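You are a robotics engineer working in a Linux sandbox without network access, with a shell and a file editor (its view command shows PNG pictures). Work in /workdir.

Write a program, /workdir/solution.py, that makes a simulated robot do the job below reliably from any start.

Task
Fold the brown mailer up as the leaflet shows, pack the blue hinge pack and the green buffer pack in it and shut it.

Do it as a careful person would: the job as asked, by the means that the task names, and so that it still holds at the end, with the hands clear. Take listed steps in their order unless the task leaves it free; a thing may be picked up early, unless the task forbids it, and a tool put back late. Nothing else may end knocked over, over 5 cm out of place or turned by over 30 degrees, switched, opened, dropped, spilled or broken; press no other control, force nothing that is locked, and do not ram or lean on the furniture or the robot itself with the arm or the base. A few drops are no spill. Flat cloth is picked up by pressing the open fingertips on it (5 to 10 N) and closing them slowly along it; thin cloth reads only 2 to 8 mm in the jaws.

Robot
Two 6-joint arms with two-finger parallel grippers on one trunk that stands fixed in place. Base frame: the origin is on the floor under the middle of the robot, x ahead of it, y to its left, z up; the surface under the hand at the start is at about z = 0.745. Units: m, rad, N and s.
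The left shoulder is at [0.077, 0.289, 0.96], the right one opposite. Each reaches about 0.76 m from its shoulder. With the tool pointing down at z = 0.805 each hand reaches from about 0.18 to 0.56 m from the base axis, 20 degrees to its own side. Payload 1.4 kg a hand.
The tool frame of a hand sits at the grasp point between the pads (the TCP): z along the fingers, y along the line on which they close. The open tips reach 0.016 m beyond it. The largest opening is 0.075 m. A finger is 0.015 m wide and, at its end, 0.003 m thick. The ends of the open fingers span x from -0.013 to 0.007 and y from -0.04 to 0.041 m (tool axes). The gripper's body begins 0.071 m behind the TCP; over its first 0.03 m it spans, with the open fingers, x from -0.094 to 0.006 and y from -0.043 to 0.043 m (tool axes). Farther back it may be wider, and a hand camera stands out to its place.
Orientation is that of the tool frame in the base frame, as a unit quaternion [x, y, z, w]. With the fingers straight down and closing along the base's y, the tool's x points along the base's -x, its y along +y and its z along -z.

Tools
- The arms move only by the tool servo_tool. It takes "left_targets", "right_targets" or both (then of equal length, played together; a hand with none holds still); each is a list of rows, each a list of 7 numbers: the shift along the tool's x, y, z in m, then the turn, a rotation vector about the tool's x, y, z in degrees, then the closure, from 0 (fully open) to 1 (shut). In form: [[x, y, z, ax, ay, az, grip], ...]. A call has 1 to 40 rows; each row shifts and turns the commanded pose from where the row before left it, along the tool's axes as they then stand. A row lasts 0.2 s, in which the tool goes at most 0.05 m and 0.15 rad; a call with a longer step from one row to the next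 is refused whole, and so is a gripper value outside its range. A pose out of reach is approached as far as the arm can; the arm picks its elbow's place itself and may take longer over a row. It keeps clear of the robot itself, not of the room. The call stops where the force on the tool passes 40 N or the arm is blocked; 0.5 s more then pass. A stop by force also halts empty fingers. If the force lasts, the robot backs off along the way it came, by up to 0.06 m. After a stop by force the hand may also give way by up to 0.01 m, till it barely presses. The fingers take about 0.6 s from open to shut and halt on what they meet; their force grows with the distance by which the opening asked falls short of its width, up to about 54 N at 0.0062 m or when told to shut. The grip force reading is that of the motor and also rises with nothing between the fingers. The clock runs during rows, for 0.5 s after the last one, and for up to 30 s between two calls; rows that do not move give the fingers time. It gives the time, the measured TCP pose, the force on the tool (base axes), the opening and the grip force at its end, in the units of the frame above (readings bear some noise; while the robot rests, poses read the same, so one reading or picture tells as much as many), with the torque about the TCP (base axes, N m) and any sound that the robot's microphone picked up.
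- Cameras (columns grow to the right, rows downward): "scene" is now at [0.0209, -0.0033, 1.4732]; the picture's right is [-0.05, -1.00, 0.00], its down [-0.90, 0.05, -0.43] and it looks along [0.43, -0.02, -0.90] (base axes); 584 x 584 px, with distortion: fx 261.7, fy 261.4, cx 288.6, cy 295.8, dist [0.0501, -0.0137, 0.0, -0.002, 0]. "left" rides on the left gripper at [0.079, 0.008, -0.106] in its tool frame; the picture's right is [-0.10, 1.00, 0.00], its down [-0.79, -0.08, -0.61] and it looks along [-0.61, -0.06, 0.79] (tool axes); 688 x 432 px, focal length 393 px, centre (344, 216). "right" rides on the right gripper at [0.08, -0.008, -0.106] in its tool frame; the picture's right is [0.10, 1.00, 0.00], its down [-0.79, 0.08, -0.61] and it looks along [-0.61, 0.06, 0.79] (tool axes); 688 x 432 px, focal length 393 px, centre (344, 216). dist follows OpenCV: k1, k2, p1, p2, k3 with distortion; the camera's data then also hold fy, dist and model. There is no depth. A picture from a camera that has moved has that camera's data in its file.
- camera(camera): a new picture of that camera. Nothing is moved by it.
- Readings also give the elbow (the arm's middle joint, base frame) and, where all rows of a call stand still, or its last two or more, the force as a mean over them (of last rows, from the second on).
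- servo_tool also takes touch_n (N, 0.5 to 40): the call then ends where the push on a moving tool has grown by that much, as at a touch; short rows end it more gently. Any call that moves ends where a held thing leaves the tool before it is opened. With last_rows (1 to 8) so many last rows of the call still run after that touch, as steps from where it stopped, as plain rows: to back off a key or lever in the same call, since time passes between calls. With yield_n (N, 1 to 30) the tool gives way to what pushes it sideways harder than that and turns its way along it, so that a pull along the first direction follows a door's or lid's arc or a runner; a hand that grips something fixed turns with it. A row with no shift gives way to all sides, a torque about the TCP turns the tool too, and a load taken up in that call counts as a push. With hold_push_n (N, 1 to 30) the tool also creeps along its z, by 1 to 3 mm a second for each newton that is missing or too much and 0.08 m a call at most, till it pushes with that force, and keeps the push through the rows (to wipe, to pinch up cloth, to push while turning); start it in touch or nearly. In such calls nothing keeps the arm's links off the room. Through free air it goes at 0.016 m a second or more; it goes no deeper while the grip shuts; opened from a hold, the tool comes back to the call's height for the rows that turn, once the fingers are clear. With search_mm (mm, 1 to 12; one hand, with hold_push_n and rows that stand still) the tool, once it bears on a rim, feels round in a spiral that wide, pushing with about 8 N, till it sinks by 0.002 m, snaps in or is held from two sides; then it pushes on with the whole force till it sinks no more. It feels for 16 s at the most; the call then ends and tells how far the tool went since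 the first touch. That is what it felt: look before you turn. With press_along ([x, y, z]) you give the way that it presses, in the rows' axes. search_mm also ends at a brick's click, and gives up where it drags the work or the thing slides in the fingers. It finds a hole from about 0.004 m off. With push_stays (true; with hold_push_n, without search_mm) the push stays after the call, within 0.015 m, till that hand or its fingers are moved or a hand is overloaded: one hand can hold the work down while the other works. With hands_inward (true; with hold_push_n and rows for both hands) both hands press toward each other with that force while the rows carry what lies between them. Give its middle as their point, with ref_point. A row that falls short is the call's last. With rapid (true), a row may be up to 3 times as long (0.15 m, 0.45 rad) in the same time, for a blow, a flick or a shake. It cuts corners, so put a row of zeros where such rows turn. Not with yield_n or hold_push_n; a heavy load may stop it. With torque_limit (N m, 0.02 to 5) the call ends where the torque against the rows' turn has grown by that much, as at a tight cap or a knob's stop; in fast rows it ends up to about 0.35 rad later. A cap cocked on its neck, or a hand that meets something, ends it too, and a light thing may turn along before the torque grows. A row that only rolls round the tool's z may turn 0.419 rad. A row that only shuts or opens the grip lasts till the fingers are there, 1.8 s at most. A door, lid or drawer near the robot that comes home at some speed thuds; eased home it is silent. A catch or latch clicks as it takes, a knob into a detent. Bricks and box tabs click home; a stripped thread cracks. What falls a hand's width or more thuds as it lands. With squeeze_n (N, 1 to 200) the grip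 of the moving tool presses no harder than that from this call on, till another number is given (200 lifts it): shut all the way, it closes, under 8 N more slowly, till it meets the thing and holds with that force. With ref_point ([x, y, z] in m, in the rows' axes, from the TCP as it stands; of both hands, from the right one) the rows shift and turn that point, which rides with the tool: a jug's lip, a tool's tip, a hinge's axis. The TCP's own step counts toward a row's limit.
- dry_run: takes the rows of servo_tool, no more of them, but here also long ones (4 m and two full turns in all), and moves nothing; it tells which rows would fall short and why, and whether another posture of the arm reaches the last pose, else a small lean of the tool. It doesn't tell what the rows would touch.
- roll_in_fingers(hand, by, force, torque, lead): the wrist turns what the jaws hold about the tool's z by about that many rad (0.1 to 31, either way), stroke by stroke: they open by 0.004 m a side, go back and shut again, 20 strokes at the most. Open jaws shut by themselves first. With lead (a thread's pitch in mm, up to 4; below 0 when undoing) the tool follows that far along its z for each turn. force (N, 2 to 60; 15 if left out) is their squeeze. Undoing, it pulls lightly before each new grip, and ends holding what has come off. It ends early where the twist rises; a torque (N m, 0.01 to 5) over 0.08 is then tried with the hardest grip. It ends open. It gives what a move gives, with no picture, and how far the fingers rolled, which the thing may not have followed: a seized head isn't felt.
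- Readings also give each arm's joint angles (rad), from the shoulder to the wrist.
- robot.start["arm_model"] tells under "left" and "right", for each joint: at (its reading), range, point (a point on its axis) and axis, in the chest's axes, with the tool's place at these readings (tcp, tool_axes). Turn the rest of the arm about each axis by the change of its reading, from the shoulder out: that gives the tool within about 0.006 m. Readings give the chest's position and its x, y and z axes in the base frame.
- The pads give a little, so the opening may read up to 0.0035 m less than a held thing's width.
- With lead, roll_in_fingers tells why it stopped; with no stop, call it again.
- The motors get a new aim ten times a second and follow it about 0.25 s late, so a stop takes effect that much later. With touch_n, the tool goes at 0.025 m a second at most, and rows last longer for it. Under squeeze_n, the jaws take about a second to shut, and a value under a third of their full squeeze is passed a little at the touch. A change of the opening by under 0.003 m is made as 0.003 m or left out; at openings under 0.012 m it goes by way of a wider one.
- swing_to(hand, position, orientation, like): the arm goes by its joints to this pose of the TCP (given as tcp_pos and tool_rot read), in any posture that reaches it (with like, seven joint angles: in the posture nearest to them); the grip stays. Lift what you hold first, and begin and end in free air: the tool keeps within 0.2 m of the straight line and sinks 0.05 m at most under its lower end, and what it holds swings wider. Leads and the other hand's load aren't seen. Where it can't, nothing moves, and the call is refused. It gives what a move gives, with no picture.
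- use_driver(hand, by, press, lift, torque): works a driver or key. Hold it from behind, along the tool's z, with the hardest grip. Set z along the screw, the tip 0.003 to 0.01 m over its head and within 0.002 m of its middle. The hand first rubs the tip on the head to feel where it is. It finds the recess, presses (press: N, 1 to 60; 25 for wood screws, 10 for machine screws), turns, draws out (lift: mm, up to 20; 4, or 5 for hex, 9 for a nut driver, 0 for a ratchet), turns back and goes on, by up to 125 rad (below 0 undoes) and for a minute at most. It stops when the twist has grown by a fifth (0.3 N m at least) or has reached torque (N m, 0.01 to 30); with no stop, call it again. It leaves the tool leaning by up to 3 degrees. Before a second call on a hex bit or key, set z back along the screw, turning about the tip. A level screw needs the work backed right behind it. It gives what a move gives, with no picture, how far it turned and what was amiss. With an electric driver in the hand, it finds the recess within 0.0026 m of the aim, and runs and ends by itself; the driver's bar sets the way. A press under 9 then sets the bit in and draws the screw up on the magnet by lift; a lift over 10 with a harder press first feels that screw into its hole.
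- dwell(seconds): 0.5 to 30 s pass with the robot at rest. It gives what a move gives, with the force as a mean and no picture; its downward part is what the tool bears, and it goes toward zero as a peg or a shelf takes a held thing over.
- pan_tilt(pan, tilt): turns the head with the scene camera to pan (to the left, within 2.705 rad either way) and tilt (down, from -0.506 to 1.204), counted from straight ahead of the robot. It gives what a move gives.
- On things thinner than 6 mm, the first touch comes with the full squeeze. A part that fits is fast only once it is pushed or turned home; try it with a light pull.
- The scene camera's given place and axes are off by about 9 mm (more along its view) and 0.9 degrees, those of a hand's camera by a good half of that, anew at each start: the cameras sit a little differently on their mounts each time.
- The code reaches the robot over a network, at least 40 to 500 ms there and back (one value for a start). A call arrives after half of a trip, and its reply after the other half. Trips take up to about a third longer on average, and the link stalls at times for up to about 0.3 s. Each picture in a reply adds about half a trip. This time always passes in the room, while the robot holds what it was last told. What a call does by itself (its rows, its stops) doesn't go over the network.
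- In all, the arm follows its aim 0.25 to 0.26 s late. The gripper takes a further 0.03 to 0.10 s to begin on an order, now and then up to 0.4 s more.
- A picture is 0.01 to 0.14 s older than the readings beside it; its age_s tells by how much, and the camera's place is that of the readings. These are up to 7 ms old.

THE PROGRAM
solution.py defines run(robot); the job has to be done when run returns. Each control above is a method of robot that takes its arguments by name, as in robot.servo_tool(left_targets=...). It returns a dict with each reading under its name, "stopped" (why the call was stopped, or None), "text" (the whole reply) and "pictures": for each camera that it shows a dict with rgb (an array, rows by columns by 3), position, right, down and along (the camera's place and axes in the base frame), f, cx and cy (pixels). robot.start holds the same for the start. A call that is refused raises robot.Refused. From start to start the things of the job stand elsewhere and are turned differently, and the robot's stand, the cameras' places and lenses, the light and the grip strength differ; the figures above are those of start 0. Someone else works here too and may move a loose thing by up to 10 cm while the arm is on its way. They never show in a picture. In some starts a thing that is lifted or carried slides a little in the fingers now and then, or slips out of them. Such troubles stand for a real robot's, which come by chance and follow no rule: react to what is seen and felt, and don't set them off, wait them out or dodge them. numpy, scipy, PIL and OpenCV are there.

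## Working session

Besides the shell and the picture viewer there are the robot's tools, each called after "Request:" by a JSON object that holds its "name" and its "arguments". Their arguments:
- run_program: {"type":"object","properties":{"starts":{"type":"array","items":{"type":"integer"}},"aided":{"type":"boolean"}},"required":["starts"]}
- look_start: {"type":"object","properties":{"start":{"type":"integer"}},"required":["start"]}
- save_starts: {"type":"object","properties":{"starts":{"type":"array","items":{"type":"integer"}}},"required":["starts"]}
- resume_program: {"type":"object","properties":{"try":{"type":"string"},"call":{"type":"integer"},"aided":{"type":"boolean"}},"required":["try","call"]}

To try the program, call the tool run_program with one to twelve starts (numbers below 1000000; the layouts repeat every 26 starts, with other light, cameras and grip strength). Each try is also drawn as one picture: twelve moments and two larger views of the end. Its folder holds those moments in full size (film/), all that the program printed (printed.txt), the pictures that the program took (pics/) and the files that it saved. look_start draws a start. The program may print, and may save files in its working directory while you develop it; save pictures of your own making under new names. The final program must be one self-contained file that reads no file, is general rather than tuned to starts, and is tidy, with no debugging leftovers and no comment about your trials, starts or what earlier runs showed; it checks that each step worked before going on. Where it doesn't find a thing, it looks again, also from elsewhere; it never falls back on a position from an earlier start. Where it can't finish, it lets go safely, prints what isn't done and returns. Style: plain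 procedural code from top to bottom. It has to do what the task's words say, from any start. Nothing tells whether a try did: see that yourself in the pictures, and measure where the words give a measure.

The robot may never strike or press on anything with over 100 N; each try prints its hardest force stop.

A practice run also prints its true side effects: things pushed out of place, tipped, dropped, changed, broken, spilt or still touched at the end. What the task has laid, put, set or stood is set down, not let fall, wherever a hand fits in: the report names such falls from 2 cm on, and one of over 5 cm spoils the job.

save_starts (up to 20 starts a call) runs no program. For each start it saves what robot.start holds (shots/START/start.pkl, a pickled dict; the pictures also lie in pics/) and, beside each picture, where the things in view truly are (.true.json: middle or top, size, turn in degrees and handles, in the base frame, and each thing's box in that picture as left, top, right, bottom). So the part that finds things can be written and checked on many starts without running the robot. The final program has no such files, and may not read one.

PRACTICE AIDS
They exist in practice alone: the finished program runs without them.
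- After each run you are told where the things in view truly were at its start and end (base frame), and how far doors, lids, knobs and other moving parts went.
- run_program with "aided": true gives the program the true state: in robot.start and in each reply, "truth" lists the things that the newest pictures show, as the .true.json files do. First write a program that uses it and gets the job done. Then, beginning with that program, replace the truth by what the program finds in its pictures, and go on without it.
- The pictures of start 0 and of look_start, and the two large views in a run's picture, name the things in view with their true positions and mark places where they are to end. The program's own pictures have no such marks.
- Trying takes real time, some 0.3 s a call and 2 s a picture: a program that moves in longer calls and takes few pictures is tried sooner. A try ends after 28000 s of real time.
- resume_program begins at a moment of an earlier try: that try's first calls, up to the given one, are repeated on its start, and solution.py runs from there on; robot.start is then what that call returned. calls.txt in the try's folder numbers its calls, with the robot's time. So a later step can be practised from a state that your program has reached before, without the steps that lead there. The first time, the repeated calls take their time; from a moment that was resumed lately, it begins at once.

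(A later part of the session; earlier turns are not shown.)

Request:
{"name": "run_program", "arguments": {"starts": [150,151,152,153,154,155,156,157,158,159,160,161], "aided": true}}

```text
start 150: the program ran to its end; ended at 1204 s after 431 calls; force stops 0; side effects: none; picture: runs/098_start150/film.png
truly, at the start (base frame, m): brown mailer middle [0.425, -0.025, 0.746], turned -90.0 degrees; blue hinge pack middle [0.471, 0.326, 0.755], turned -110.0 degrees; brown mailer inside top [0.429, -0.025, 0.748], turned -90.0 degrees; green buffer pack middle [0.493, -0.383, 0.754], turned -87.0 degrees; brown mailer left front ear middle [0.326, 0.11, 0.746], turned to -0.0 degrees (shut 90.0, open 0.0); brown mailer left wall top middle [0.425, 0.155, 0.746], turned to 0.0 degrees (shut 90.0, open 0.0); brown mailer left outer wall middle [0.425, 0.117, 0.746], turned to 0.0 degrees (shut 90.0, open 0.0); brown mailer left inner wall middle [0.425, 0.192, 0.746], turned to 0.0 degrees (shut 90.0, open 0.0); brown mailer front wall middle [0.325, -0.025, 0.746], turned to 0.0 degrees (shut 90.0, open 0.0); brown mailer left back ear middle [0.524, 0.11, 0.746], turned to 0.0 degrees (shut 90.0, open 0.0); brown mailer back wall middle [0.526, -0.025, 0.746], turned to -0.0 degrees (shut 90.0, open 0.0); brown mailer right front ear middle [0.326, -0.16, 0.746], turned to -0.0 degrees (shut 90.0, open 0.0); brown mailer right inner wall middle [0.425, -0.242, 0.746], turned to 0.0 degrees (shut 90.0, open 0.0); brown mailer left lid wing middle [0.626, 0.098, 0.746], turned to 0.0 degrees (shut 90.0, open 0.0); brown mailer right outer wall middle [0.425, -0.167, 0.746], turned to 0.0 degrees (shut 90.0, open 0.0); brown mailer right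 wall top middle [0.425, -0.205, 0.746], turned to 0.0 degrees (shut 90.0, open 0.0)
truly, at the end (base frame, m): brown mailer left wall top middle [0.404, 0.108, 0.815], turned to 86.9 degrees (shut 90.0, open 0.0); brown mailer right wall top middle [0.402, -0.102, 0.815], turned to 89.6 degrees (shut 90.0, open 0.0); brown mailer left outer wall middle [0.404, 0.111, 0.781], turned to 89.6 degrees (shut 90.0, open 0.0); brown mailer left inner wall middle [0.404, 0.104, 0.781], turned to 92.5 degrees (shut 90.0, open 0.0); brown mailer left lid wing middle [0.404, 0.098, 0.787], turned to 93.7 degrees (shut 90.0, open 0.0); brown mailer right outer wall middle [0.402, -0.106, 0.781], turned to 89.6 degrees (shut 90.0, open 0.0); brown mailer right inner wall middle [0.402, -0.098, 0.781], turned to 89.8 degrees (shut 90.0, open 0.0); brown mailer right lid wing middle [0.402, -0.093, 0.787], turned to 92.8 degrees (shut 90.0, open 0.0); brown mailer front wall middle [0.336, 0.004, 0.78], turned to 89.2 degrees (shut 90.0, open 0.0); brown mailer lid middle [0.403, 0.003, 0.812], turned to 90.9 degrees (shut 90.0, open 0.0)
truly, parts that move: brown mailer left front ear turns from 90 (shut) to 0 (open) degrees: -0 at the start, -2.7 to 124.5 on the way, 89.6 at the end; brown mailer left wall top turns from 90 (shut) to 0 (open) degrees: 0 at the start, -0.2 to 89.4 on the way, 86.9 at the end; brown mailer left outer wall turns from 90 (shut) to 0 (open) degrees: 0 at the start, -0.1 to 94.3 on the way, 89.6 at the end; brown mailer left inner wall turns from 90 (shut) to 0 (open) degrees: 0 at the start, 0 to 109.2 on the way, 92.5 at the end; brown mailer front wall turns from 90 (shut) to 0 (open) degrees: 0 at the start, 0 to 136.5 on the way, 89.2 at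 the end; brown mailer left back ear turns from 90 (shut) to 0 (open) degrees: 0 at the start, -13.6 to 128.9 on the way, 89.6 at the end; brown mailer back wall turns from 90 (shut) to 0 (open) degrees: -0 at the start, -0 to 142.2 on the way, 91.1 at the end; brown mailer right front ear turns from 90 (shut) to 0 (open) degrees: -0 at the start, -2.7 to 155.3 on the way, 89.6 at the end

start 151: the program ran to its end; ended at 1314 s after 433 calls; force stops 0; side effects: none; picture: runs/098_start151/film.png
truly, at the start (base frame, m): brown mailer middle [0.375, 0.025, 0.746], turned -90.0 degrees; blue hinge pack middle [0.369, 0.388, 0.755], turned 45.0 degrees; brown mailer inside top [0.379, 0.025, 0.748], turned -90.0 degrees; green buffer pack middle [0.391, -0.333, 0.754], turned -66.0 degrees; brown mailer right front ear middle [0.276, -0.11, 0.746], turned to -0.0 degrees (shut 90.0, open 0.0); brown mailer right outer wall middle [0.375, -0.117, 0.746], turned to 0.0 degrees (shut 90.0, open 0.0); brown mailer right wall top middle [0.375, -0.155, 0.746], turned to 0.0 degrees (shut 90.0, open 0.0); brown mailer right inner wall middle [0.375, -0.192, 0.746], turned to 0.0 degrees (shut 90.0, open 0.0); brown mailer front wall middle [0.275, 0.025, 0.746], turned to 0.0 degrees (shut 90.0, open 0.0); brown mailer right back ear middle [0.474, -0.11, 0.746], turned to 0.0 degrees (shut 90.0, open 0.0); brown mailer back wall middle [0.476, 0.025, 0.746], turned to -0.0 degrees (shut 90.0, open 0.0); brown mailer right lid wing middle [0.576, -0.098, 0.746], turned to 0.0 degrees (shut 90.0, open 0.0); brown mailer left inner wall middle [0.375, 0.242, 0.746], turned to 0.0 degrees (shut 90.0, open 0.0); brown mailer left front ear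 middle [0.276, 0.16, 0.746], turned to -0.0 degrees (shut 90.0, open 0.0); brown mailer left outer wall middle [0.375, 0.167, 0.746], turned to 0.0 degrees (shut 90.0, open 0.0); brown mailer lid middle [0.574, 0.025, 0.746], turned to 0.0 degrees (shut 90.0, open 0.0)
truly, at the end (base frame, m): brown mailer left wall top middle [0.411, 0.107, 0.815], turned to 90.3 degrees (shut 90.0, open 0.0); brown mailer right wall top middle [0.421, -0.103, 0.815], turned to 86.8 degrees (shut 90.0, open 0.0); brown mailer left outer wall middle [0.411, 0.11, 0.781], turned to 89.6 degrees (shut 90.0, open 0.0); brown mailer left inner wall middle [0.412, 0.103, 0.781], turned to 89.1 degrees (shut 90.0, open 0.0); brown mailer right outer wall middle [0.422, -0.107, 0.781], turned to 89.6 degrees (shut 90.0, open 0.0); brown mailer left lid wing middle [0.412, 0.097, 0.787], turned to 92.3 degrees (shut 90.0, open 0.0); brown mailer right inner wall middle [0.421, -0.1, 0.781], turned to 92.6 degrees (shut 90.0, open 0.0); brown mailer right lid wing middle [0.421, -0.094, 0.787], turned to 92.6 degrees (shut 90.0, open 0.0); brown mailer front wall middle [0.349, -0.002, 0.78], turned to 89.2 degrees (shut 90.0, open 0.0); brown mailer lid middle [0.417, 0.002, 0.812], turned to 90.9 degrees (shut 90.0, open 0.0)
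truly, parts that move: brown mailer right front ear turns from 90 (shut) to 0 (open) degrees: -0 at the start, -3 to 124.6 on the way, 89.6 at the end; brown mailer right outer wall turns from 90 (shut) to 0 (open) degrees: 0 at the start, -0.1 to 95 on the way, 89.6 at the end; brown mailer right wall top turns from 90 (shut) to 0 (open) degrees: 0 at the start, -0.2 to 89.1 on the way, 86.8 at the end; brown mailer right inner wall turns from 90 (shut) to 0 (open) degrees: 0 at the start, 0 to 109.8 on the way, 92.6 at the end; brown mailer front wall turns from 90 (shut) to 0 (open) degrees: 0 at the start, 0 to 136.8 on the way, 89.2 at the end; brown mailer right back ear turns from 90 (shut) to 0 (open) degrees: 0 at the start, -13.7 to 129.9 on the way, 89.6 at the end; brown mailer back wall turns from 90 (shut) to 0 (open) degrees: -0 at the start, -0 to 142.5 on the way, 91.1 at the end; brown mailer right lid wing turns from 90 (shut) to 0 (open) degrees: 0 at the start, -3.4 to 155.3 on the way, 92.6 at the end

start 152: the program ran to its end; ended at 1314 s after 441 calls; force stops 0; side effects: none; picture: runs/098_start152/film.png
truly, at the start (base frame, m): brown mailer middle [0.375, -0.075, 0.746], turned -90.0 degrees; blue hinge pack middle [0.362, 0.272, 0.755], turned -14.0 degrees; brown mailer inside top [0.379, -0.075, 0.748], turned -90.0 degrees; green buffer pack middle [0.387, -0.427, 0.754], turned -90.0 degrees; brown mailer left front ear middle [0.276, 0.06, 0.746], turned to -0.0 degrees (shut 90.0, open 0.0); brown mailer left outer wall middle [0.375, 0.067, 0.746], turned to 0.0 degrees (shut 90.0, open 0.0); brown mailer front wall middle [0.275, -0.075, 0.746], turned to 0.0 degrees (shut 90.0, open 0.0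); brown mailer left wall top middle [0.375, 0.105, 0.746], turned to 0.0 degrees (shut 90.0, open 0.0); brown mailer left inner wall middle [0.375, 0.142, 0.746], turned to 0.0 degrees (shut 90.0, open 0.0); brown mailer right front ear middle [0.276, -0.21, 0.746], turned to -0.0 degrees (shut 90.0, open 0.0); brown mailer right outer wall middle [0.375, -0.217, 0.746], turned to 0.0 degrees (shut 90.0, open 0.0); brown mailer left back ear middle [0.474, 0.06, 0.746], turned to 0.0 degrees (shut 90.0, open 0.0); brown mailer right wall top middle [0.375, -0.255, 0.746], turned to 0.0 degrees (shut 90.0, open 0.0); brown mailer right inner wall middle [0.375, -0.292, 0.746], turned to 0.0 degrees (shut 90.0, open 0.0); brown mailer back wall middle [0.476, -0.075, 0.746], turned to -0.0 degrees (shut 90.0, open 0.0); brown mailer right back ear middle [0.474, -0.21, 0.746], turned to 0.0 degrees (shut 90.0, open 0.0)
truly, at the end (base frame, m): brown mailer left wall top middle [0.409, 0.115, 0.815], turned to 88.8 degrees (shut 90.0, open 0.0); brown mailer right wall top middle [0.418, -0.095, 0.814], turned to 90.7 degrees (shut 90.0, open 0.0); brown mailer left outer wall middle [0.409, 0.118, 0.781], turned to 89.6 degrees (shut 90.0, open 0.0); brown mailer left inner wall middle [0.409, 0.111, 0.781], turned to 90.6 degrees (shut 90.0, open 0.0); brown mailer right outer wall middle [0.419, -0.098, 0.781], turned to 89.6 degrees (shut 90.0, open 0.0); brown mailer left lid wing middle [0.409, 0.105, 0.787], turned to 94.7 degrees (shut 90.0, open 0.0); brown mailer right inner wall middle [0.418, -0.091, 0.781], turned to 88.7 degrees (shut 90.0, open 0.0); brown mailer right lid wing middle [0.418, -0.086, 0.787], turned to 92.4 degrees (shut 90.0, open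 0.0); brown mailer front wall middle [0.347, 0.007, 0.78], turned to 89.2 degrees (shut 90.0, open 0.0); brown mailer lid middle [0.414, 0.01, 0.812], turned to 90.9 degrees (shut 90.0, open 0.0)
truly, parts that move: brown mailer left front ear turns from 90 (shut) to 0 (open) degrees: -0 at the start, -4.2 to 124.8 on the way, 89.6 at the end; brown mailer left outer wall turns from 90 (shut) to 0 (open) degrees: 0 at the start, -0.1 to 94.4 on the way, 89.6 at the end; brown mailer front wall turns from 90 (shut) to 0 (open) degrees: 0 at the start, 0 to 137.6 on the way, 89.2 at the end; brown mailer left wall top turns from 90 (shut) to 0 (open) degrees: 0 at the start, -0.2 to 90.5 on the way, 88.8 at the end; brown mailer left inner wall turns from 90 (shut) to 0 (open) degrees: 0 at the start, 0 to 103.8 on the way, 90.6 at the end; brown mailer right front ear turns from 90 (shut) to 0 (open) degrees: -0 at the start, -4.2 to 154 on the way, 89.6 at the end; brown mailer right outer wall turns from 90 (shut) to 0 (open) degrees: 0 at the start, 0 to 90.4 on the way, 89.6 at the end; brown mailer left back ear turns from 90 (shut) to 0 (open) degrees: 0 at the start, -15.4 to 128.6 on the way, 89.6 at the end

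start 153: the program ran to its end; ended at 1137 s after 438 calls; force stops 0; side effects: none; picture: runs/098_start153/film.png
truly, at the start (base frame, m): brown mailer middle [0.375, -0.025, 0.746], turned -90.0 degrees; blue hinge pack middle [0.37, 0.329, 0.755], turned -101.0 degrees; brown mailer inside top [0.379, -0.025, 0.748], turned -90.0 degrees; green buffer pack middle [0.371, -0.362, 0.754], turned -90.0 degrees; brown mailer right wall top middle [0.375, -0.205, 0.746], turned to 0.0 degrees (shut 90.0, open 0.0); brown mailer left front ear middle [0.276, 0.11, 0.746], turned to -0.0 degrees (shut 90.0, open 0.0); brown mailer right inner wall middle [0.375, -0.242, 0.746], turned to 0.0 degrees (shut 90.0, open 0.0); brown mailer right outer wall middle [0.375, -0.167, 0.746], turned to 0.0 degrees (shut 90.0, open 0.0); brown mailer left outer wall middle [0.375, 0.117, 0.746], turned to 0.0 degrees (shut 90.0, open 0.0); brown mailer left wall top middle [0.375, 0.155, 0.746], turned to 0.0 degrees (shut 90.0, open 0.0); brown mailer right front ear middle [0.276, -0.16, 0.746], turned to -0.0 degrees (shut 90.0, open 0.0); brown mailer left inner wall middle [0.375, 0.192, 0.746], turned to 0.0 degrees (shut 90.0, open 0.0); brown mailer front wall middle [0.275, -0.025, 0.746], turned to 0.0 degrees (shut 90.0, open 0.0); brown mailer right back ear middle [0.474, -0.16, 0.746], turned to 0.0 degrees (shut 90.0, open 0.0); brown mailer left back ear middle [0.474, 0.11, 0.746], turned to 0.0 degrees (shut 90.0, open 0.0); brown mailer back wall middle [0.476, -0.025, 0.746], turned to -0.0 degrees (shut 90.0, open 0.0)
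truly, at the end (base frame, m): brown mailer left wall top middle [0.42, 0.115, 0.815], turned to 88.0 degrees (shut 90.0, open 0.0); brown mailer left outer wall middle [0.42, 0.118, 0.781], turned to 89.6 degrees (shut 90.0, open 0.0); brown mailer right wall top middle [0.421, -0.096, 0.815], turned to 90.4 degrees (shut 90.0, open 0.0); brown mailer left inner wall middle [0.42, 0.111, 0.781], turned to 91.4 degrees (shut 90.0, open 0.0); brown mailer left lid wing middle [0.42, 0.105, 0.787], turned to 92.5 degrees (shut 90.0, open 0.0); brown mailer right outer wall middle [0.421, -0.099, 0.781], turned to 89.6 degrees (shut 90.0, open 0.0); brown mailer right inner wall middle [0.421, -0.092, 0.781], turned to 89.0 degrees (shut 90.0, open 0.0); brown mailer right lid wing middle [0.421, -0.086, 0.787], turned to 93.4 degrees (shut 90.0, open 0.0); brown mailer front wall middle [0.353, 0.009, 0.78], turned to 89.2 degrees (shut 90.0, open 0.0); brown mailer lid middle [0.421, 0.009, 0.812], turned to 90.9 degrees (shut 90.0, open 0.0)
truly, parts that move: brown mailer right wall top turns from 90 (shut) to 0 (open) degrees: 0 at the start, 0 to 93.9 on the way, 90.4 at the end; brown mailer left front ear turns from 90 (shut) to 0 (open) degrees: -0 at the start, -3.1 to 127.4 on the way, 89.6 at the end; brown mailer right inner wall turns from 90 (shut) to 0 (open) degrees: 0 at the start, 0 to 107 on the way, 89 at the end; brown mailer right outer wall turns from 90 (shut) to 0 (open) degrees: 0 at the start, 0 to 90.4 on the way, 89.6 at the end; brown mailer left outer wall turns from 90 (shut) to 0 (open) degrees: 0 at the start, -0.1 to 95.1 on the way, 89.6 at the end; brown mailer left wall top turns from 90 (shut) to 0 (open) degrees: 0 at the start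, -0.2 to 89.8 on the way, 88 at the end; brown mailer right front ear turns from 90 (shut) to 0 (open) degrees: -0 at the start, -3.1 to 155.3 on the way, 89.6 at the end; brown mailer left inner wall turns from 90 (shut) to 0 (open) degrees: 0 at the start, 0 to 109.6 on the way, 91.4 at the end

start 154: the program ran to its end; ended at 1427 s after 491 calls; force stops 0; side effects: none; picture: runs/098_start154/film.png
truly, at the start (base frame, m): brown mailer middle [0.375, 0.125, 0.746], turned -90.0 degrees; blue hinge pack middle [0.383, 0.48, 0.755], turned -74.0 degrees; brown mailer inside top [0.379, 0.125, 0.748], turned -90.0 degrees; green buffer pack middle [0.447, -0.239, 0.754], turned -84.0 degrees; brown mailer left front ear middle [0.276, 0.26, 0.746], turned to -0.0 degrees (shut 90.0, open 0.0); brown mailer left outer wall middle [0.375, 0.267, 0.746], turned to 0.0 degrees (shut 90.0, open 0.0); brown mailer left wall top middle [0.375, 0.305, 0.746], turned to 0.0 degrees (shut 90.0, open 0.0); brown mailer left inner wall middle [0.375, 0.342, 0.746], turned to 0.0 degrees (shut 90.0, open 0.0); brown mailer front wall middle [0.275, 0.125, 0.746], turned to 0.0 degrees (shut 90.0, open 0.0); brown mailer left back ear middle [0.474, 0.26, 0.746], turned to 0.0 degrees (shut 90.0, open 0.0); brown mailer back wall middle [0.476, 0.125, 0.746], turned to -0.0 degrees (shut 90.0, open 0.0); brown mailer right front ear middle [0.276, -0.01, 0.746], turned to -0.0 degrees (shut 90.0, open 0.0); brown mailer right inner wall middle [0.375, -0.092, 0.746], turned to 0.0 degrees (shut 90.0, open 0.0); brown mailer left lid wing middle [0.576, 0.248, 0.746], turned to 0.0 degrees (shut 90.0, open 0.0); brown mailer right outer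 wall middle [0.375, -0.017, 0.746], turned to 0.0 degrees (shut 90.0, open 0.0); brown mailer lid middle [0.574, 0.125, 0.746], turned to 0.0 degrees (shut 90.0, open 0.0)
truly, at the end (base frame, m): brown mailer left wall top middle [0.414, 0.09, 0.814], turned to 91.6 degrees (shut 90.0, open 0.0); brown mailer right wall top middle [0.401, -0.12, 0.815], turned to 85.9 degrees (shut 90.0, open 0.0); brown mailer left outer wall middle [0.414, 0.094, 0.781], turned to 89.6 degrees (shut 90.0, open 0.0); brown mailer left inner wall middle [0.413, 0.087, 0.781], turned to 87.8 degrees (shut 90.0, open 0.0); brown mailer right outer wall middle [0.401, -0.123, 0.781], turned to 89.6 degrees (shut 90.0, open 0.0); brown mailer left lid wing middle [0.413, 0.082, 0.787], turned to 90.9 degrees (shut 90.0, open 0.0); brown mailer right inner wall middle [0.402, -0.116, 0.781], turned to 93.5 degrees (shut 90.0, open 0.0); brown mailer right lid wing middle [0.402, -0.109, 0.787], turned to 94.9 degrees (shut 90.0, open 0.0); brown mailer front wall middle [0.341, -0.011, 0.78], turned to 89.3 degrees (shut 90.0, open 0.0); brown mailer lid middle [0.408, -0.015, 0.812], turned to 90.9 degrees (shut 90.0, open 0.0)
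truly, parts that move: brown mailer left front ear turns from 90 (shut) to 0 (open) degrees: -0 at the start, -6.4 to 155.4 on the way, 89.6 at the end; brown mailer left outer wall turns from 90 (shut) to 0 (open) degrees: 0 at the start, 0 to 90.4 on the way, 89.6 at the end; brown mailer left wall top turns from 90 (shut) to 0 (open) degrees: 0 at the start, 0 to 98.9 on the way, 91.6 at the end; brown mailer left inner wall turns from 90 (shut) to 0 (open) degrees: 0 at the start, 0 to 105 on the way, 87.8 at the end; brown mailer front wall turns from 90 (shut) to 0 (open) degrees: 0 at the start, 0 to 139 on the way, 89.3 at the end; brown mailer left back ear turns from 90 (shut) to 0 (open) degrees: 0 at the start, -0.9 to 156.3 on the way, 89.6 at the end; brown mailer back wall turns from 90 (shut) to 0 (open) degrees: -0 at the start, -0 to 142.1 on the way, 91 at the end; brown mailer right front ear turns from 90 (shut) to 0 (open) degrees: -0 at the start, -6.4 to 123.3 on the way, 89.6 at the end

start 155: the program ran to its end; ended at 1178 s after 442 calls; force stops 0; side effects: none; picture: runs/098_start155/film.png
truly, at the start (base frame, m): brown mailer middle [0.375, 0.075, 0.746], turned -90.0 degrees; blue hinge pack middle [0.426, 0.423, 0.755], turned 173.0 degrees; brown mailer inside top [0.379, 0.075, 0.748], turned -90.0 degrees; green buffer pack middle [0.407, -0.275, 0.754], turned -79.0 degrees; brown mailer right front ear middle [0.276, -0.06, 0.746], turned to -0.0 degrees (shut 90.0, open 0.0); brown mailer right outer wall middle [0.375, -0.067, 0.746], turned to 0.0 degrees (shut 90.0, open 0.0); brown mailer right wall top middle [0.375, -0.105, 0.746], turned to 0.0 degrees (shut 90.0, open 0.0); brown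 mailer front wall middle [0.275, 0.075, 0.746], turned to 0.0 degrees (shut 90.0, open 0.0); brown mailer right inner wall middle [0.375, -0.142, 0.746], turned to 0.0 degrees (shut 90.0, open 0.0); brown mailer right back ear middle [0.474, -0.06, 0.746], turned to 0.0 degrees (shut 90.0, open 0.0); brown mailer back wall middle [0.476, 0.075, 0.746], turned to -0.0 degrees (shut 90.0, open 0.0); brown mailer left inner wall middle [0.375, 0.292, 0.746], turned to 0.0 degrees (shut 90.0, open 0.0); brown mailer left front ear middle [0.276, 0.21, 0.746], turned to -0.0 degrees (shut 90.0, open 0.0); brown mailer left wall top middle [0.375, 0.255, 0.746], turned to 0.0 degrees (shut 90.0, open 0.0); brown mailer left outer wall middle [0.375, 0.217, 0.746], turned to 0.0 degrees (shut 90.0, open 0.0); brown mailer right lid wing middle [0.576, -0.048, 0.746], turned to 0.0 degrees (shut 90.0, open 0.0)
truly, at the end (base frame, m): brown mailer right wall top middle [0.403, -0.112, 0.815], turned to 85.4 degrees (shut 90.0, open 0.0); brown mailer right front ear middle [0.366, -0.113, 0.78], turned to 89.6 degrees (shut 90.0, open 0.0); brown mailer left wall top middle [0.396, 0.099, 0.815], turned to 89.7 degrees (shut 90.0, open 0.0); brown mailer right outer wall middle [0.403, -0.115, 0.781], turned to 89.6 degrees (shut 90.0, open 0.0); brown mailer right inner wall middle [0.403, -0.108, 0.782], turned to 93.9 degrees (shut 90.0, open 0.0); brown mailer right lid wing middle [0.403, -0.102, 0.787], turned to 94.1 degrees (shut 90.0, open 0.0); brown mailer left outer wall middle [0.396, 0.102, 0.781], turned to 89.6 degrees (shut 90.0, open 0.0); brown mailer left inner wall middle [0.396, 0.095, 0.781], turned to 89.7 degrees (shut 90.0, open 0.0); brown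 mailer left lid wing middle [0.396, 0.09, 0.787], turned to 92.1 degrees (shut 90.0, open 0.0); brown mailer front wall middle [0.333, -0.009, 0.78], turned to 89.2 degrees (shut 90.0, open 0.0); brown mailer lid middle [0.4, -0.006, 0.812], turned to 90.9 degrees (shut 90.0, open 0.0)
truly, parts that move: brown mailer right front ear turns from 90 (shut) to 0 (open) degrees: -0 at the start, -3.9 to 119.2 on the way, 89.6 at the end; brown mailer right outer wall turns from 90 (shut) to 0 (open) degrees: 0 at the start, -0.1 to 94.4 on the way, 89.6 at the end; brown mailer right wall top turns from 90 (shut) to 0 (open) degrees: 0 at the start, -0.3 to 88.9 on the way, 85.4 at the end; brown mailer front wall turns from 90 (shut) to 0 (open) degrees: 0 at the start, 0 to 137.4 on the way, 89.2 at the end; brown mailer right inner wall turns from 90 (shut) to 0 (open) degrees: 0 at the start, 0 to 112.9 on the way, 93.9 at the end; brown mailer right back ear turns from 90 (shut) to 0 (open) degrees: 0 at the start, -15.4 to 129.3 on the way, 89.6 at the end; brown mailer back wall turns from 90 (shut) to 0 (open) degrees: -0 at the start, -0 to 142.8 on the way, 91.1 at the end; brown mailer left inner wall turns from 90 (shut) to 0 (open) degrees: 0 at the start, 0 to 108.2 on the way, 89.7 at the end

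start 156: the program ran to its end; ended at 1196 s after 440 calls; force stops 0; side effects: none; picture: runs/098_start156/film.png
truly, at the start (base frame, m): brown mailer middle [0.325, -0.025, 0.746], turned -90.0 degrees; blue hinge pack middle [0.34, 0.326, 0.755], turned 123.0 degrees; brown mailer inside top [0.329, -0.025, 0.748], turned -90.0 degrees; green buffer pack middle [0.307, -0.35, 0.754], turned -103.0 degrees; brown mailer left outer wall middle [0.325, 0.117, 0.746], turned to 0.0 degrees (shut 90.0, open 0.0); brown mailer right outer wall middle [0.325, -0.167, 0.746], turned to 0.0 degrees (shut 90.0, open 0.0); brown mailer right wall top middle [0.325, -0.205, 0.746], turned to 0.0 degrees (shut 90.0, open 0.0); brown mailer left wall top middle [0.325, 0.155, 0.746], turned to 0.0 degrees (shut 90.0, open 0.0); brown mailer right inner wall middle [0.325, -0.242, 0.746], turned to 0.0 degrees (shut 90.0, open 0.0); brown mailer right back ear middle [0.424, -0.16, 0.746], turned to 0.0 degrees (shut 90.0, open 0.0); brown mailer left front ear middle [0.226, 0.11, 0.746], turned to -0.0 degrees (shut 90.0, open 0.0); brown mailer left inner wall middle [0.325, 0.192, 0.746], turned to 0.0 degrees (shut 90.0, open 0.0); brown mailer left back ear middle [0.424, 0.11, 0.746], turned to 0.0 degrees (shut 90.0, open 0.0); brown mailer right front ear middle [0.226, -0.16, 0.746], turned to -0.0 degrees (shut 90.0, open 0.0); brown mailer front wall middle [0.225, -0.025, 0.746], turned to 0.0 degrees (shut 90.0, open 0.0); brown mailer back wall middle [0.426, -0.025, 0.746], turned to -0.0 degrees (shut 90.0, open 0.0)
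truly, at the end (base frame, m): brown mailer left wall top middle [0.413, 0.106, 0.815], turned to 86.7 degrees (shut 90.0, open 0.0); brown mailer right wall top middle [0.416, -0.104, 0.814], turned to 90.4 degrees (shut 90.0, open 0.0); brown mailer left outer wall middle [0.412, 0.109, 0.781], turned to 89.6 degrees (shut 90.0, open 0.0); brown mailer right outer wall middle [0.416, -0.108, 0.781], turned to 89.6 degrees (shut 90.0, open 0.0); brown mailer left inner wall middle [0.413, 0.102, 0.781], turned to 92.7 degrees (shut 90.0, open 0.0); brown mailer right inner wall middle [0.416, -0.1, 0.781], turned to 89.0 degrees (shut 90.0, open 0.0); brown mailer left lid wing middle [0.413, 0.096, 0.787], turned to 94.0 degrees (shut 90.0, open 0.0); brown mailer right lid wing middle [0.416, -0.095, 0.787], turned to 93.4 degrees (shut 90.0, open 0.0); brown mailer front wall middle [0.347, 0.0, 0.78], turned to 89.2 degrees (shut 90.0, open 0.0); brown mailer lid middle [0.414, 0.001, 0.812], turned to 90.9 degrees (shut 90.0, open 0.0)
truly, parts that move: brown mailer left outer wall turns from 90 (shut) to 0 (open) degrees: 0 at the start, -0.1 to 94.7 on the way, 89.6 at the end; brown mailer right outer wall turns from 90 (shut) to 0 (open) degrees: 0 at the start, 0 to 90.4 on the way, 89.6 at the end; brown mailer right wall top turns from 90 (shut) to 0 (open) degrees: 0 at the start, 0 to 93.1 on the way, 90.4 at the end; brown mailer left wall top turns from 90 (shut) to 0 (open) degrees: 0 at the start, -0.2 to 89.6 on the way, 86.7 at the end; brown mailer right inner wall turns from 90 (shut) to 0 (open) degrees: 0 at the start, 0 to 106.7 on the way, 89 at the end; brown mailer right back ear turns from 90 (shut) to 0 (open) degrees: 0 at the start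, -1 to 152.8 on the way, 89.6 at the end; brown mailer left front ear turns from 90 (shut) to 0 (open) degrees: -0 at the start, -2.6 to 126.2 on the way, 89.6 at the end; brown mailer left inner wall turns from 90 (shut) to 0 (open) degrees: 0 at the start, -0.5 to 113.4 on the way, 92.7 at the end

start 157: the program ran to its end; ended at 609 s after 279 calls; force stops 0; side effects: none; picture: runs/098_start157/film.png
truly, at the start (base frame, m): brown mailer middle [0.425, -0.025, 0.746], turned -90.0 degrees; blue hinge pack middle [0.486, 0.331, 0.755], turned 13.0 degrees; brown mailer inside top [0.429, -0.025, 0.748], turned -90.0 degrees; green buffer pack middle [0.475, -0.371, 0.754], turned -74.0 degrees; brown mailer left front ear middle [0.326, 0.11, 0.746], turned to -0.0 degrees (shut 90.0, open 0.0); brown mailer right front ear middle [0.326, -0.16, 0.746], turned to -0.0 degrees (shut 90.0, open 0.0); brown mailer left outer wall middle [0.425, 0.117, 0.746], turned to 0.0 degrees (shut 90.0, open 0.0); brown mailer left wall top middle [0.425, 0.155, 0.746], turned to 0.0 degrees (shut 90.0, open 0.0); brown mailer front wall middle [0.325, -0.025, 0.746], turned to 0.0 degrees (shut 90.0, open 0.0); brown mailer left inner wall middle [0.425, 0.192, 0.746], turned to 0.0 degrees (shut 90.0, open 0.0); brown mailer right outer wall middle [0.425, -0.167, 0.746], turned to 0.0 degrees (shut 90.0, open 0.0); brown mailer right wall top middle [0.425, -0.205, 0.746], turned to 0.0 degrees (shut 90.0, open 0.0); brown mailer right inner wall middle [0.425, -0.242, 0.746], turned to 0.0 degrees (shut 90.0, open 0.0); brown mailer left back ear middle [0.524, 0.11, 0.746], turned to 0.0 degrees (shut 90.0, open 0.0); brown mailer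 right back ear middle [0.524, -0.16, 0.746], turned to 0.0 degrees (shut 90.0, open 0.0); brown mailer back wall middle [0.526, -0.025, 0.746], turned to -0.0 degrees (shut 90.0, open 0.0)
truly, at the end (base frame, m): brown mailer middle [0.304, 0.036, 0.811], turned -87.0 degrees; blue hinge pack middle [0.486, 0.331, 0.755], turned 13.0 degrees; brown mailer inside top [0.306, 0.036, 0.808], turned -87.0 degrees; green buffer pack middle [0.475, -0.371, 0.754], turned -74.0 degrees; brown mailer left wall top middle [0.352, 0.188, 0.825], turned to 42.5 degrees (shut 90.0, open 0.0); brown mailer left front ear middle [0.324, 0.147, 0.86], turned to 81.2 degrees (shut 90.0, open 0.0); brown mailer left outer wall middle [0.324, 0.167, 0.817], turned to 52.3 degrees (shut 90.0, open 0.0); brown mailer left inner wall middle [0.368, 0.157, 0.828], turned to 65.5 degrees (shut 90.0, open 0.0); brown mailer right inner wall middle [0.318, -0.18, 0.812], turned to 1.0 degrees (shut 90.0, open 0.0); brown mailer left back ear middle [0.347, 0.15, 0.776], turned to 77.5 degrees (shut 90.0, open 0.0); brown mailer right wall top middle [0.314, -0.143, 0.812], turned to 1.2 degrees (shut 90.0, open 0.0); brown mailer left lid wing middle [0.448, 0.166, 0.747], turned to 0.6 degrees (shut 90.0, open 0.0); brown mailer right outer wall middle [0.311, -0.106, 0.811], turned to 0.9 degrees (shut 90.0, open 0.0); brown mailer right front ear middle [0.334, -0.081, 0.863], turned to 63.2 degrees (shut 90.0, open 0.0); brown mailer front wall middle [0.319, 0.037, 0.888], turned to 82.0 degrees (shut 90.0, open 0.0); brown mailer right back ear middle [0.358, -0.08, 0.774], turned to 63.4 degrees (shut 90.0, open 0.0)
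truly, parts that move: brown mailer left front ear turns from 90 (shut) to 0 (open) degrees: -0 at the start, -2.4 to 125.2 on the way, 81.2 at the end; brown mailer right front ear turns from 90 (shut) to 0 (open) degrees: -0 at the start, -2.4 to 123 on the way, 63.2 at the end; brown mailer left outer wall turns from 90 (shut) to 0 (open) degrees: 0 at the start, 0 to 95.1 on the way, 52.3 at the end; brown mailer left wall top turns from 90 (shut) to 0 (open) degrees: 0 at the start, -0.2 to 71.1 on the way, 42.5 at the end; brown mailer front wall turns from 90 (shut) to 0 (open) degrees: 0 at the start, 0 to 136.3 on the way, 82 at the end; brown mailer left inner wall turns from 90 (shut) to 0 (open) degrees: 0 at the start, 0 to 112.2 on the way, 65.5 at the end; brown mailer right outer wall turns from 90 (shut) to 0 (open) degrees: 0 at the start, 0 to 1.5 on the way, 0.9 at the end; brown mailer right wall top turns from 90 (shut) to 0 (open) degrees: 0 at the start, 0 to 1.2 on the way, 1.2 at the end
Not done, because the mailer does not look as it should: locking the first side wall, locking the second side wall, centring the tray, packing the blue hinge pack, packing the green buffer pack, folding the tuck flap, folding in the left wing, folding in the right wing, tipping the lid, shutting the lid

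start 158: the program ran to its end; ended at 1175 s after 457 calls; force stops 0; side effects: none; picture: runs/098_start158/film.png
truly, at the start (base frame, m): brown mailer middle [0.375, -0.025, 0.746], turned -90.0 degrees; blue hinge pack middle [0.44, 0.312, 0.755], turned 83.0 degrees; brown mailer inside top [0.379, -0.025, 0.748], turned -90.0 degrees; green buffer pack middle [0.389, -0.379, 0.754], turned -79.0 degrees; brown mailer left front ear middle [0.276, 0.11, 0.746], turned to -0.0 degrees (shut 90.0, open 0.0); brown mailer left outer wall middle [0.375, 0.117, 0.746], turned to 0.0 degrees (shut 90.0, open 0.0); brown mailer left wall top middle [0.375, 0.155, 0.746], turned to 0.0 degrees (shut 90.0, open 0.0); brown mailer front wall middle [0.275, -0.025, 0.746], turned to 0.0 degrees (shut 90.0, open 0.0); brown mailer left inner wall middle [0.375, 0.192, 0.746], turned to 0.0 degrees (shut 90.0, open 0.0); brown mailer left back ear middle [0.474, 0.11, 0.746], turned to 0.0 degrees (shut 90.0, open 0.0); brown mailer right front ear middle [0.276, -0.16, 0.746], turned to -0.0 degrees (shut 90.0, open 0.0); brown mailer right outer wall middle [0.375, -0.167, 0.746], turned to 0.0 degrees (shut 90.0, open 0.0); brown mailer back wall middle [0.476, -0.025, 0.746], turned to -0.0 degrees (shut 90.0, open 0.0); brown mailer right wall top middle [0.375, -0.205, 0.746], turned to 0.0 degrees (shut 90.0, open 0.0); brown mailer right inner wall middle [0.375, -0.242, 0.746], turned to 0.0 degrees (shut 90.0, open 0.0); brown mailer right back ear middle [0.474, -0.16, 0.746], turned to 0.0 degrees (shut 90.0, open 0.0)
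truly, at the end (base frame, m): brown mailer left wall top middle [0.41, 0.103, 0.815], turned to 87.2 degrees (shut 90.0, open 0.0); brown mailer right wall top middle [0.405, -0.108, 0.815], turned to 89.2 degrees (shut 90.0, open 0.0); brown mailer left outer wall middle [0.41, 0.106, 0.781], turned to 89.6 degrees (shut 90.0, open 0.0); brown mailer right outer wall middle [0.405, -0.111, 0.781], turned to 89.6 degrees (shut 90.0, open 0.0); brown mailer left inner wall middle [0.41, 0.099, 0.781], turned to 92.2 degrees (shut 90.0, open 0.0); brown mailer left lid wing middle [0.41, 0.093, 0.787], turned to 92.8 degrees (shut 90.0, open 0.0); brown mailer right inner wall middle [0.405, -0.104, 0.781], turned to 90.2 degrees (shut 90.0, open 0.0); brown mailer right lid wing middle [0.405, -0.099, 0.787], turned to 91.9 degrees (shut 90.0, open 0.0); brown mailer front wall middle [0.341, -0.001, 0.78], turned to 89.2 degrees (shut 90.0, open 0.0); brown mailer lid middle [0.408, -0.002, 0.812], turned to 90.9 degrees (shut 90.0, open 0.0)
truly, parts that move: brown mailer left front ear turns from 90 (shut) to 0 (open) degrees: -0 at the start, -3.7 to 127.8 on the way, 89.6 at the end; brown mailer left outer wall turns from 90 (shut) to 0 (open) degrees: 0 at the start, -0.1 to 94.7 on the way, 89.6 at the end; brown mailer left wall top turns from 90 (shut) to 0 (open) degrees: 0 at the start, -0.3 to 90 on the way, 87.2 at the end; brown mailer front wall turns from 90 (shut) to 0 (open) degrees: 0 at the start, 0 to 137.2 on the way, 89.2 at the end; brown mailer left inner wall turns from 90 (shut) to 0 (open) degrees: 0 at the start, 0 to 110.3 on the way, 92.2 at the end; brown mailer left back ear turns from 90 (shut) to 0 (open) degrees: 0 at the start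, -13.1 to 128.8 on the way, 89.6 at the end; brown mailer right front ear turns from 90 (shut) to 0 (open) degrees: -0 at the start, -3.7 to 152.5 on the way, 89.6 at the end; brown mailer right outer wall turns from 90 (shut) to 0 (open) degrees: 0 at the start, 0 to 90.4 on the way, 89.6 at the end

start 159: the program ran to its end; ended at 1167 s after 453 calls; force stops 0; side effects: none; picture: runs/098_start159/film.png
truly, at the start (base frame, m): brown mailer middle [0.375, 0.025, 0.746], turned -90.0 degrees; blue hinge pack middle [0.428, 0.361, 0.755], turned -105.0 degrees; brown mailer inside top [0.379, 0.025, 0.748], turned -90.0 degrees; green buffer pack middle [0.412, -0.336, 0.754], turned -91.0 degrees; brown mailer right front ear middle [0.276, -0.11, 0.746], turned to -0.0 degrees (shut 90.0, open 0.0); brown mailer right outer wall middle [0.375, -0.117, 0.746], turned to 0.0 degrees (shut 90.0, open 0.0); brown mailer right wall top middle [0.375, -0.155, 0.746], turned to 0.0 degrees (shut 90.0, open 0.0); brown mailer right inner wall middle [0.375, -0.192, 0.746], turned to 0.0 degrees (shut 90.0, open 0.0); brown mailer front wall middle [0.275, 0.025, 0.746], turned to 0.0 degrees (shut 90.0, open 0.0); brown mailer right back ear middle [0.474, -0.11, 0.746], turned to 0.0 degrees (shut 90.0, open 0.0); brown mailer back wall middle [0.476, 0.025, 0.746], turned to -0.0 degrees (shut 90.0, open 0.0); brown mailer left front ear middle [0.276, 0.16, 0.746], turned to -0.0 degrees (shut 90.0, open 0.0); brown mailer right lid wing middle [0.576, -0.098, 0.746], turned to 0.0 degrees (shut 90.0, open 0.0); brown mailer left outer wall middle [0.375, 0.167, 0.746], turned to 0.0 degrees (shut 90.0, open 0.0); brown mailer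 lid middle [0.574, 0.025, 0.746], turned to 0.0 degrees (shut 90.0, open 0.0); brown mailer left back ear middle [0.474, 0.16, 0.746], turned to 0.0 degrees (shut 90.0, open 0.0)
truly, at the end (base frame, m): brown mailer right wall top middle [0.402, -0.115, 0.815], turned to 85.5 degrees (shut 90.0, open 0.0); brown mailer left wall top middle [0.402, 0.095, 0.815], turned to 89.4 degrees (shut 90.0, open 0.0); brown mailer right outer wall middle [0.402, -0.119, 0.781], turned to 89.6 degrees (shut 90.0, open 0.0); brown mailer right inner wall middle [0.402, -0.112, 0.782], turned to 93.9 degrees (shut 90.0, open 0.0); brown mailer left outer wall middle [0.402, 0.098, 0.781], turned to 89.6 degrees (shut 90.0, open 0.0); brown mailer right lid wing middle [0.402, -0.105, 0.787], turned to 94.0 degrees (shut 90.0, open 0.0); brown mailer left inner wall middle [0.402, 0.091, 0.781], turned to 90.0 degrees (shut 90.0, open 0.0); brown mailer left lid wing middle [0.402, 0.086, 0.787], turned to 92.5 degrees (shut 90.0, open 0.0); brown mailer front wall middle [0.335, -0.01, 0.78], turned to 89.3 degrees (shut 90.0, open 0.0); brown mailer lid middle [0.402, -0.01, 0.812], turned to 90.9 degrees (shut 90.0, open 0.0)
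truly, parts that move: brown mailer right front ear turns from 90 (shut) to 0 (open) degrees: -0 at the start, -3.6 to 125.5 on the way, 89.6 at the end; brown mailer right outer wall turns from 90 (shut) to 0 (open) degrees: 0 at the start, 0 to 94.8 on the way, 89.6 at the end; brown mailer right wall top turns from 90 (shut) to 0 (open) degrees: 0 at the start, -0.3 to 89.4 on the way, 85.5 at the end; brown mailer right inner wall turns from 90 (shut) to 0 (open) degrees: 0 at the start, 0 to 109.7 on the way, 93.9 at the end; brown mailer front wall turns from 90 (shut) to 0 (open) degrees: 0 at the start, 0 to 137.2 on the way, 89.3 at the end; brown mailer right back ear turns from 90 (shut) to 0 (open) degrees: 0 at the start, -15 to 130.3 on the way, 89.6 at the end; brown mailer back wall turns from 90 (shut) to 0 (open) degrees: -0 at the start, -0 to 142.6 on the way, 91.1 at the end; brown mailer left front ear turns from 90 (shut) to 0 (open) degrees: -0 at the start, -3.6 to 154.4 on the way, 89.6 at the end

start 160: the program ran to its end; ended at 1280 s after 505 calls; force stops 0; side effects: none; picture: runs/098_start160/film.png
truly, at the start (base frame, m): brown mailer middle [0.325, 0.075, 0.746], turned -90.0 degrees; blue hinge pack middle [0.386, 0.435, 0.755], turned -170.0 degrees; brown mailer inside top [0.329, 0.075, 0.748], turned -90.0 degrees; green buffer pack middle [0.31, -0.275, 0.754], turned -87.0 degrees; brown mailer right front ear middle [0.226, -0.06, 0.746], turned to -0.0 degrees (shut 90.0, open 0.0); brown mailer right outer wall middle [0.325, -0.067, 0.746], turned to 0.0 degrees (shut 90.0, open 0.0); brown mailer right wall top middle [0.325, -0.105, 0.746], turned to 0.0 degrees (shut 90.0, open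 0.0); brown mailer right inner wall middle [0.325, -0.142, 0.746], turned to 0.0 degrees (shut 90.0, open 0.0); brown mailer left wall top middle [0.325, 0.255, 0.746], turned to 0.0 degrees (shut 90.0, open 0.0); brown mailer left outer wall middle [0.325, 0.217, 0.746], turned to 0.0 degrees (shut 90.0, open 0.0); brown mailer left inner wall middle [0.325, 0.292, 0.746], turned to 0.0 degrees (shut 90.0, open 0.0); brown mailer front wall middle [0.225, 0.075, 0.746], turned to 0.0 degrees (shut 90.0, open 0.0); brown mailer left front ear middle [0.226, 0.21, 0.746], turned to -0.0 degrees (shut 90.0, open 0.0); brown mailer right back ear middle [0.424, -0.06, 0.746], turned to 0.0 degrees (shut 90.0, open 0.0); brown mailer left back ear middle [0.424, 0.21, 0.746], turned to 0.0 degrees (shut 90.0, open 0.0); brown mailer back wall middle [0.426, 0.075, 0.746], turned to -0.0 degrees (shut 90.0, open 0.0)
truly, at the end (base frame, m): brown mailer left wall top middle [0.418, 0.1, 0.815], turned to 89.3 degrees (shut 90.0, open 0.0); brown mailer right wall top middle [0.421, -0.11, 0.815], turned to 86.7 degrees (shut 90.0, open 0.0); brown mailer left outer wall middle [0.418, 0.103, 0.781], turned to 89.6 degrees (shut 90.0, open 0.0); brown mailer right outer wall middle [0.421, -0.114, 0.781], turned to 89.6 degrees (shut 90.0, open 0.0); brown mailer left inner wall middle [0.418, 0.096, 0.781], turned to 90.1 degrees (shut 90.0, open 0.0); brown mailer left lid wing middle [0.418, 0.091, 0.787], turned to 92.2 degrees (shut 90.0, open 0.0); brown mailer right inner wall middle [0.421, -0.107, 0.781], turned to 92.6 degrees (shut 90.0, open 0.0); brown mailer right lid wing middle [0.421, -0.101, 0.787], turned to 93.6 degrees (shut 90.0, open 0.0); brown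 mailer front wall middle [0.353, -0.006, 0.78], turned to 89.2 degrees (shut 90.0, open 0.0); brown mailer lid middle [0.42, -0.005, 0.812], turned to 90.9 degrees (shut 90.0, open 0.0)
truly, parts that move: brown mailer right front ear turns from 90 (shut) to 0 (open) degrees: -0 at the start, -4.2 to 125.1 on the way, 89.6 at the end; brown mailer right outer wall turns from 90 (shut) to 0 (open) degrees: 0 at the start, -0.1 to 94.9 on the way, 89.6 at the end; brown mailer right wall top turns from 90 (shut) to 0 (open) degrees: 0 at the start, -0.3 to 90 on the way, 86.7 at the end; brown mailer right inner wall turns from 90 (shut) to 0 (open) degrees: 0 at the start, 0 to 110.9 on the way, 92.6 at the end; brown mailer left wall top turns from 90 (shut) to 0 (open) degrees: 0 at the start, 0 to 93 on the way, 89.3 at the end; brown mailer left outer wall turns from 90 (shut) to 0 (open) degrees: 0 at the start, 0 to 90.4 on the way, 89.6 at the end; brown mailer left inner wall turns from 90 (shut) to 0 (open) degrees: 0 at the start, 0 to 111.6 on the way, 90.1 at the end; brown mailer front wall turns from 90 (shut) to 0 (open) degrees: 0 at the start, 0 to 137.6 on the way, 89.2 at the end

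start 161: the program ran to its end; ended at 1189 s after 443 calls; force stops 0; side effects: none; picture: runs/098_start161/film.png
truly, at the start (base frame, m): brown mailer middle [0.292, 0.075, 0.746], turned -90.0 degrees; blue hinge pack middle [0.351, 0.436, 0.755], turned 17.0 degrees; brown mailer inside top [0.296, 0.075, 0.748], turned -90.0 degrees; green buffer pack middle [0.305, -0.242, 0.754], turned -79.0 degrees; brown mailer right outer wall middle [0.291, -0.067, 0.746], turned to 0.0 degrees (shut 90.0, open 0.0); brown mailer left inner wall middle [0.293, 0.292, 0.746], turned to 0.0 degrees (shut 90.0, open 0.0); brown mailer right wall top middle [0.291, -0.104, 0.746], turned to 0.0 degrees (shut 90.0, open 0.0); brown mailer right front ear middle [0.192, -0.059, 0.746], turned to -0.0 degrees (shut 90.0, open 0.0); brown mailer left wall top middle [0.292, 0.255, 0.746], turned to 0.0 degrees (shut 90.0, open 0.0); brown mailer right inner wall middle [0.29, -0.141, 0.746], turned to 0.0 degrees (shut 90.0, open 0.0); brown mailer left outer wall middle [0.292, 0.218, 0.746], turned to 0.0 degrees (shut 90.0, open 0.0); brown mailer left back ear middle [0.391, 0.21, 0.746], turned to 0.0 degrees (shut 90.0, open 0.0); brown mailer right back ear middle [0.39, -0.06, 0.746], turned to 0.0 degrees (shut 90.0, open 0.0); brown mailer front wall middle [0.191, 0.076, 0.746], turned to 0.0 degrees (shut 90.0, open 0.0); brown mailer back wall middle [0.392, 0.075, 0.746], turned to -0.0 degrees (shut 90.0, open 0.0); brown mailer left front ear middle [0.193, 0.211, 0.746], turned to -0.0 degrees (shut 90.0, open 0.0)
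truly, at the end (base frame, m): brown mailer left wall top middle [0.399, 0.096, 0.815], turned to 89.5 degrees (shut 90.0, open 0.0); brown mailer right wall top middle [0.399, -0.114, 0.815], turned to 85.2 degrees (shut 90.0, open 0.0); brown mailer left outer wall middle [0.399, 0.099, 0.781], turned to 89.6 degrees (shut 90.0, open 0.0); brown mailer right outer wall middle [0.399, -0.118, 0.781], turned to 89.6 degrees (shut 90.0, open 0.0); brown mailer left inner wall middle [0.399, 0.092, 0.781], turned to 89.9 degrees (shut 90.0, open 0.0); brown mailer left lid wing middle [0.399, 0.086, 0.787], turned to 93.1 degrees (shut 90.0, open 0.0); brown mailer right inner wall middle [0.399, -0.111, 0.782], turned to 94.2 degrees (shut 90.0, open 0.0); brown mailer right lid wing middle [0.399, -0.105, 0.787], turned to 93.8 degrees (shut 90.0, open 0.0); brown mailer front wall middle [0.332, -0.009, 0.78], turned to 89.3 degrees (shut 90.0, open 0.0); brown mailer lid middle [0.4, -0.009, 0.812], turned to 90.9 degrees (shut 90.0, open 0.0)
truly, parts that move: brown mailer right outer wall turns from 90 (shut) to 0 (open) degrees: 0 at the start, -0.1 to 94.9 on the way, 89.6 at the end; brown mailer left inner wall turns from 90 (shut) to 0 (open) degrees: 0 at the start, 0 to 111.2 on the way, 89.9 at the end; brown mailer right wall top turns from 90 (shut) to 0 (open) degrees: 0 at the start, -0.3 to 89.1 on the way, 85.2 at the end; brown mailer right front ear turns from 90 (shut) to 0 (open) degrees: -0 at the start, -3 to 124.4 on the way, 89.6 at the end; brown mailer left wall top turns from 90 (shut) to 0 (open) degrees: 0 at the start, 0 to 98.8 on the way, 89.5 at the end; brown mailer right inner wall turns from 90 (shut) to 0 (open) degrees: 0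 at the start, 0 to 109.6 on the way, 94.2 at the end; brown mailer left outer wall turns from 90 (shut) to 0 (open) degrees: 0 at the start, 0 to 90.4 on the way, 89.6 at the end; brown mailer left back ear turns from 90 (shut) to 0 (open) degrees: 0 at the start, -0.8 to 154.3 on the way, 89.6 at the end
```

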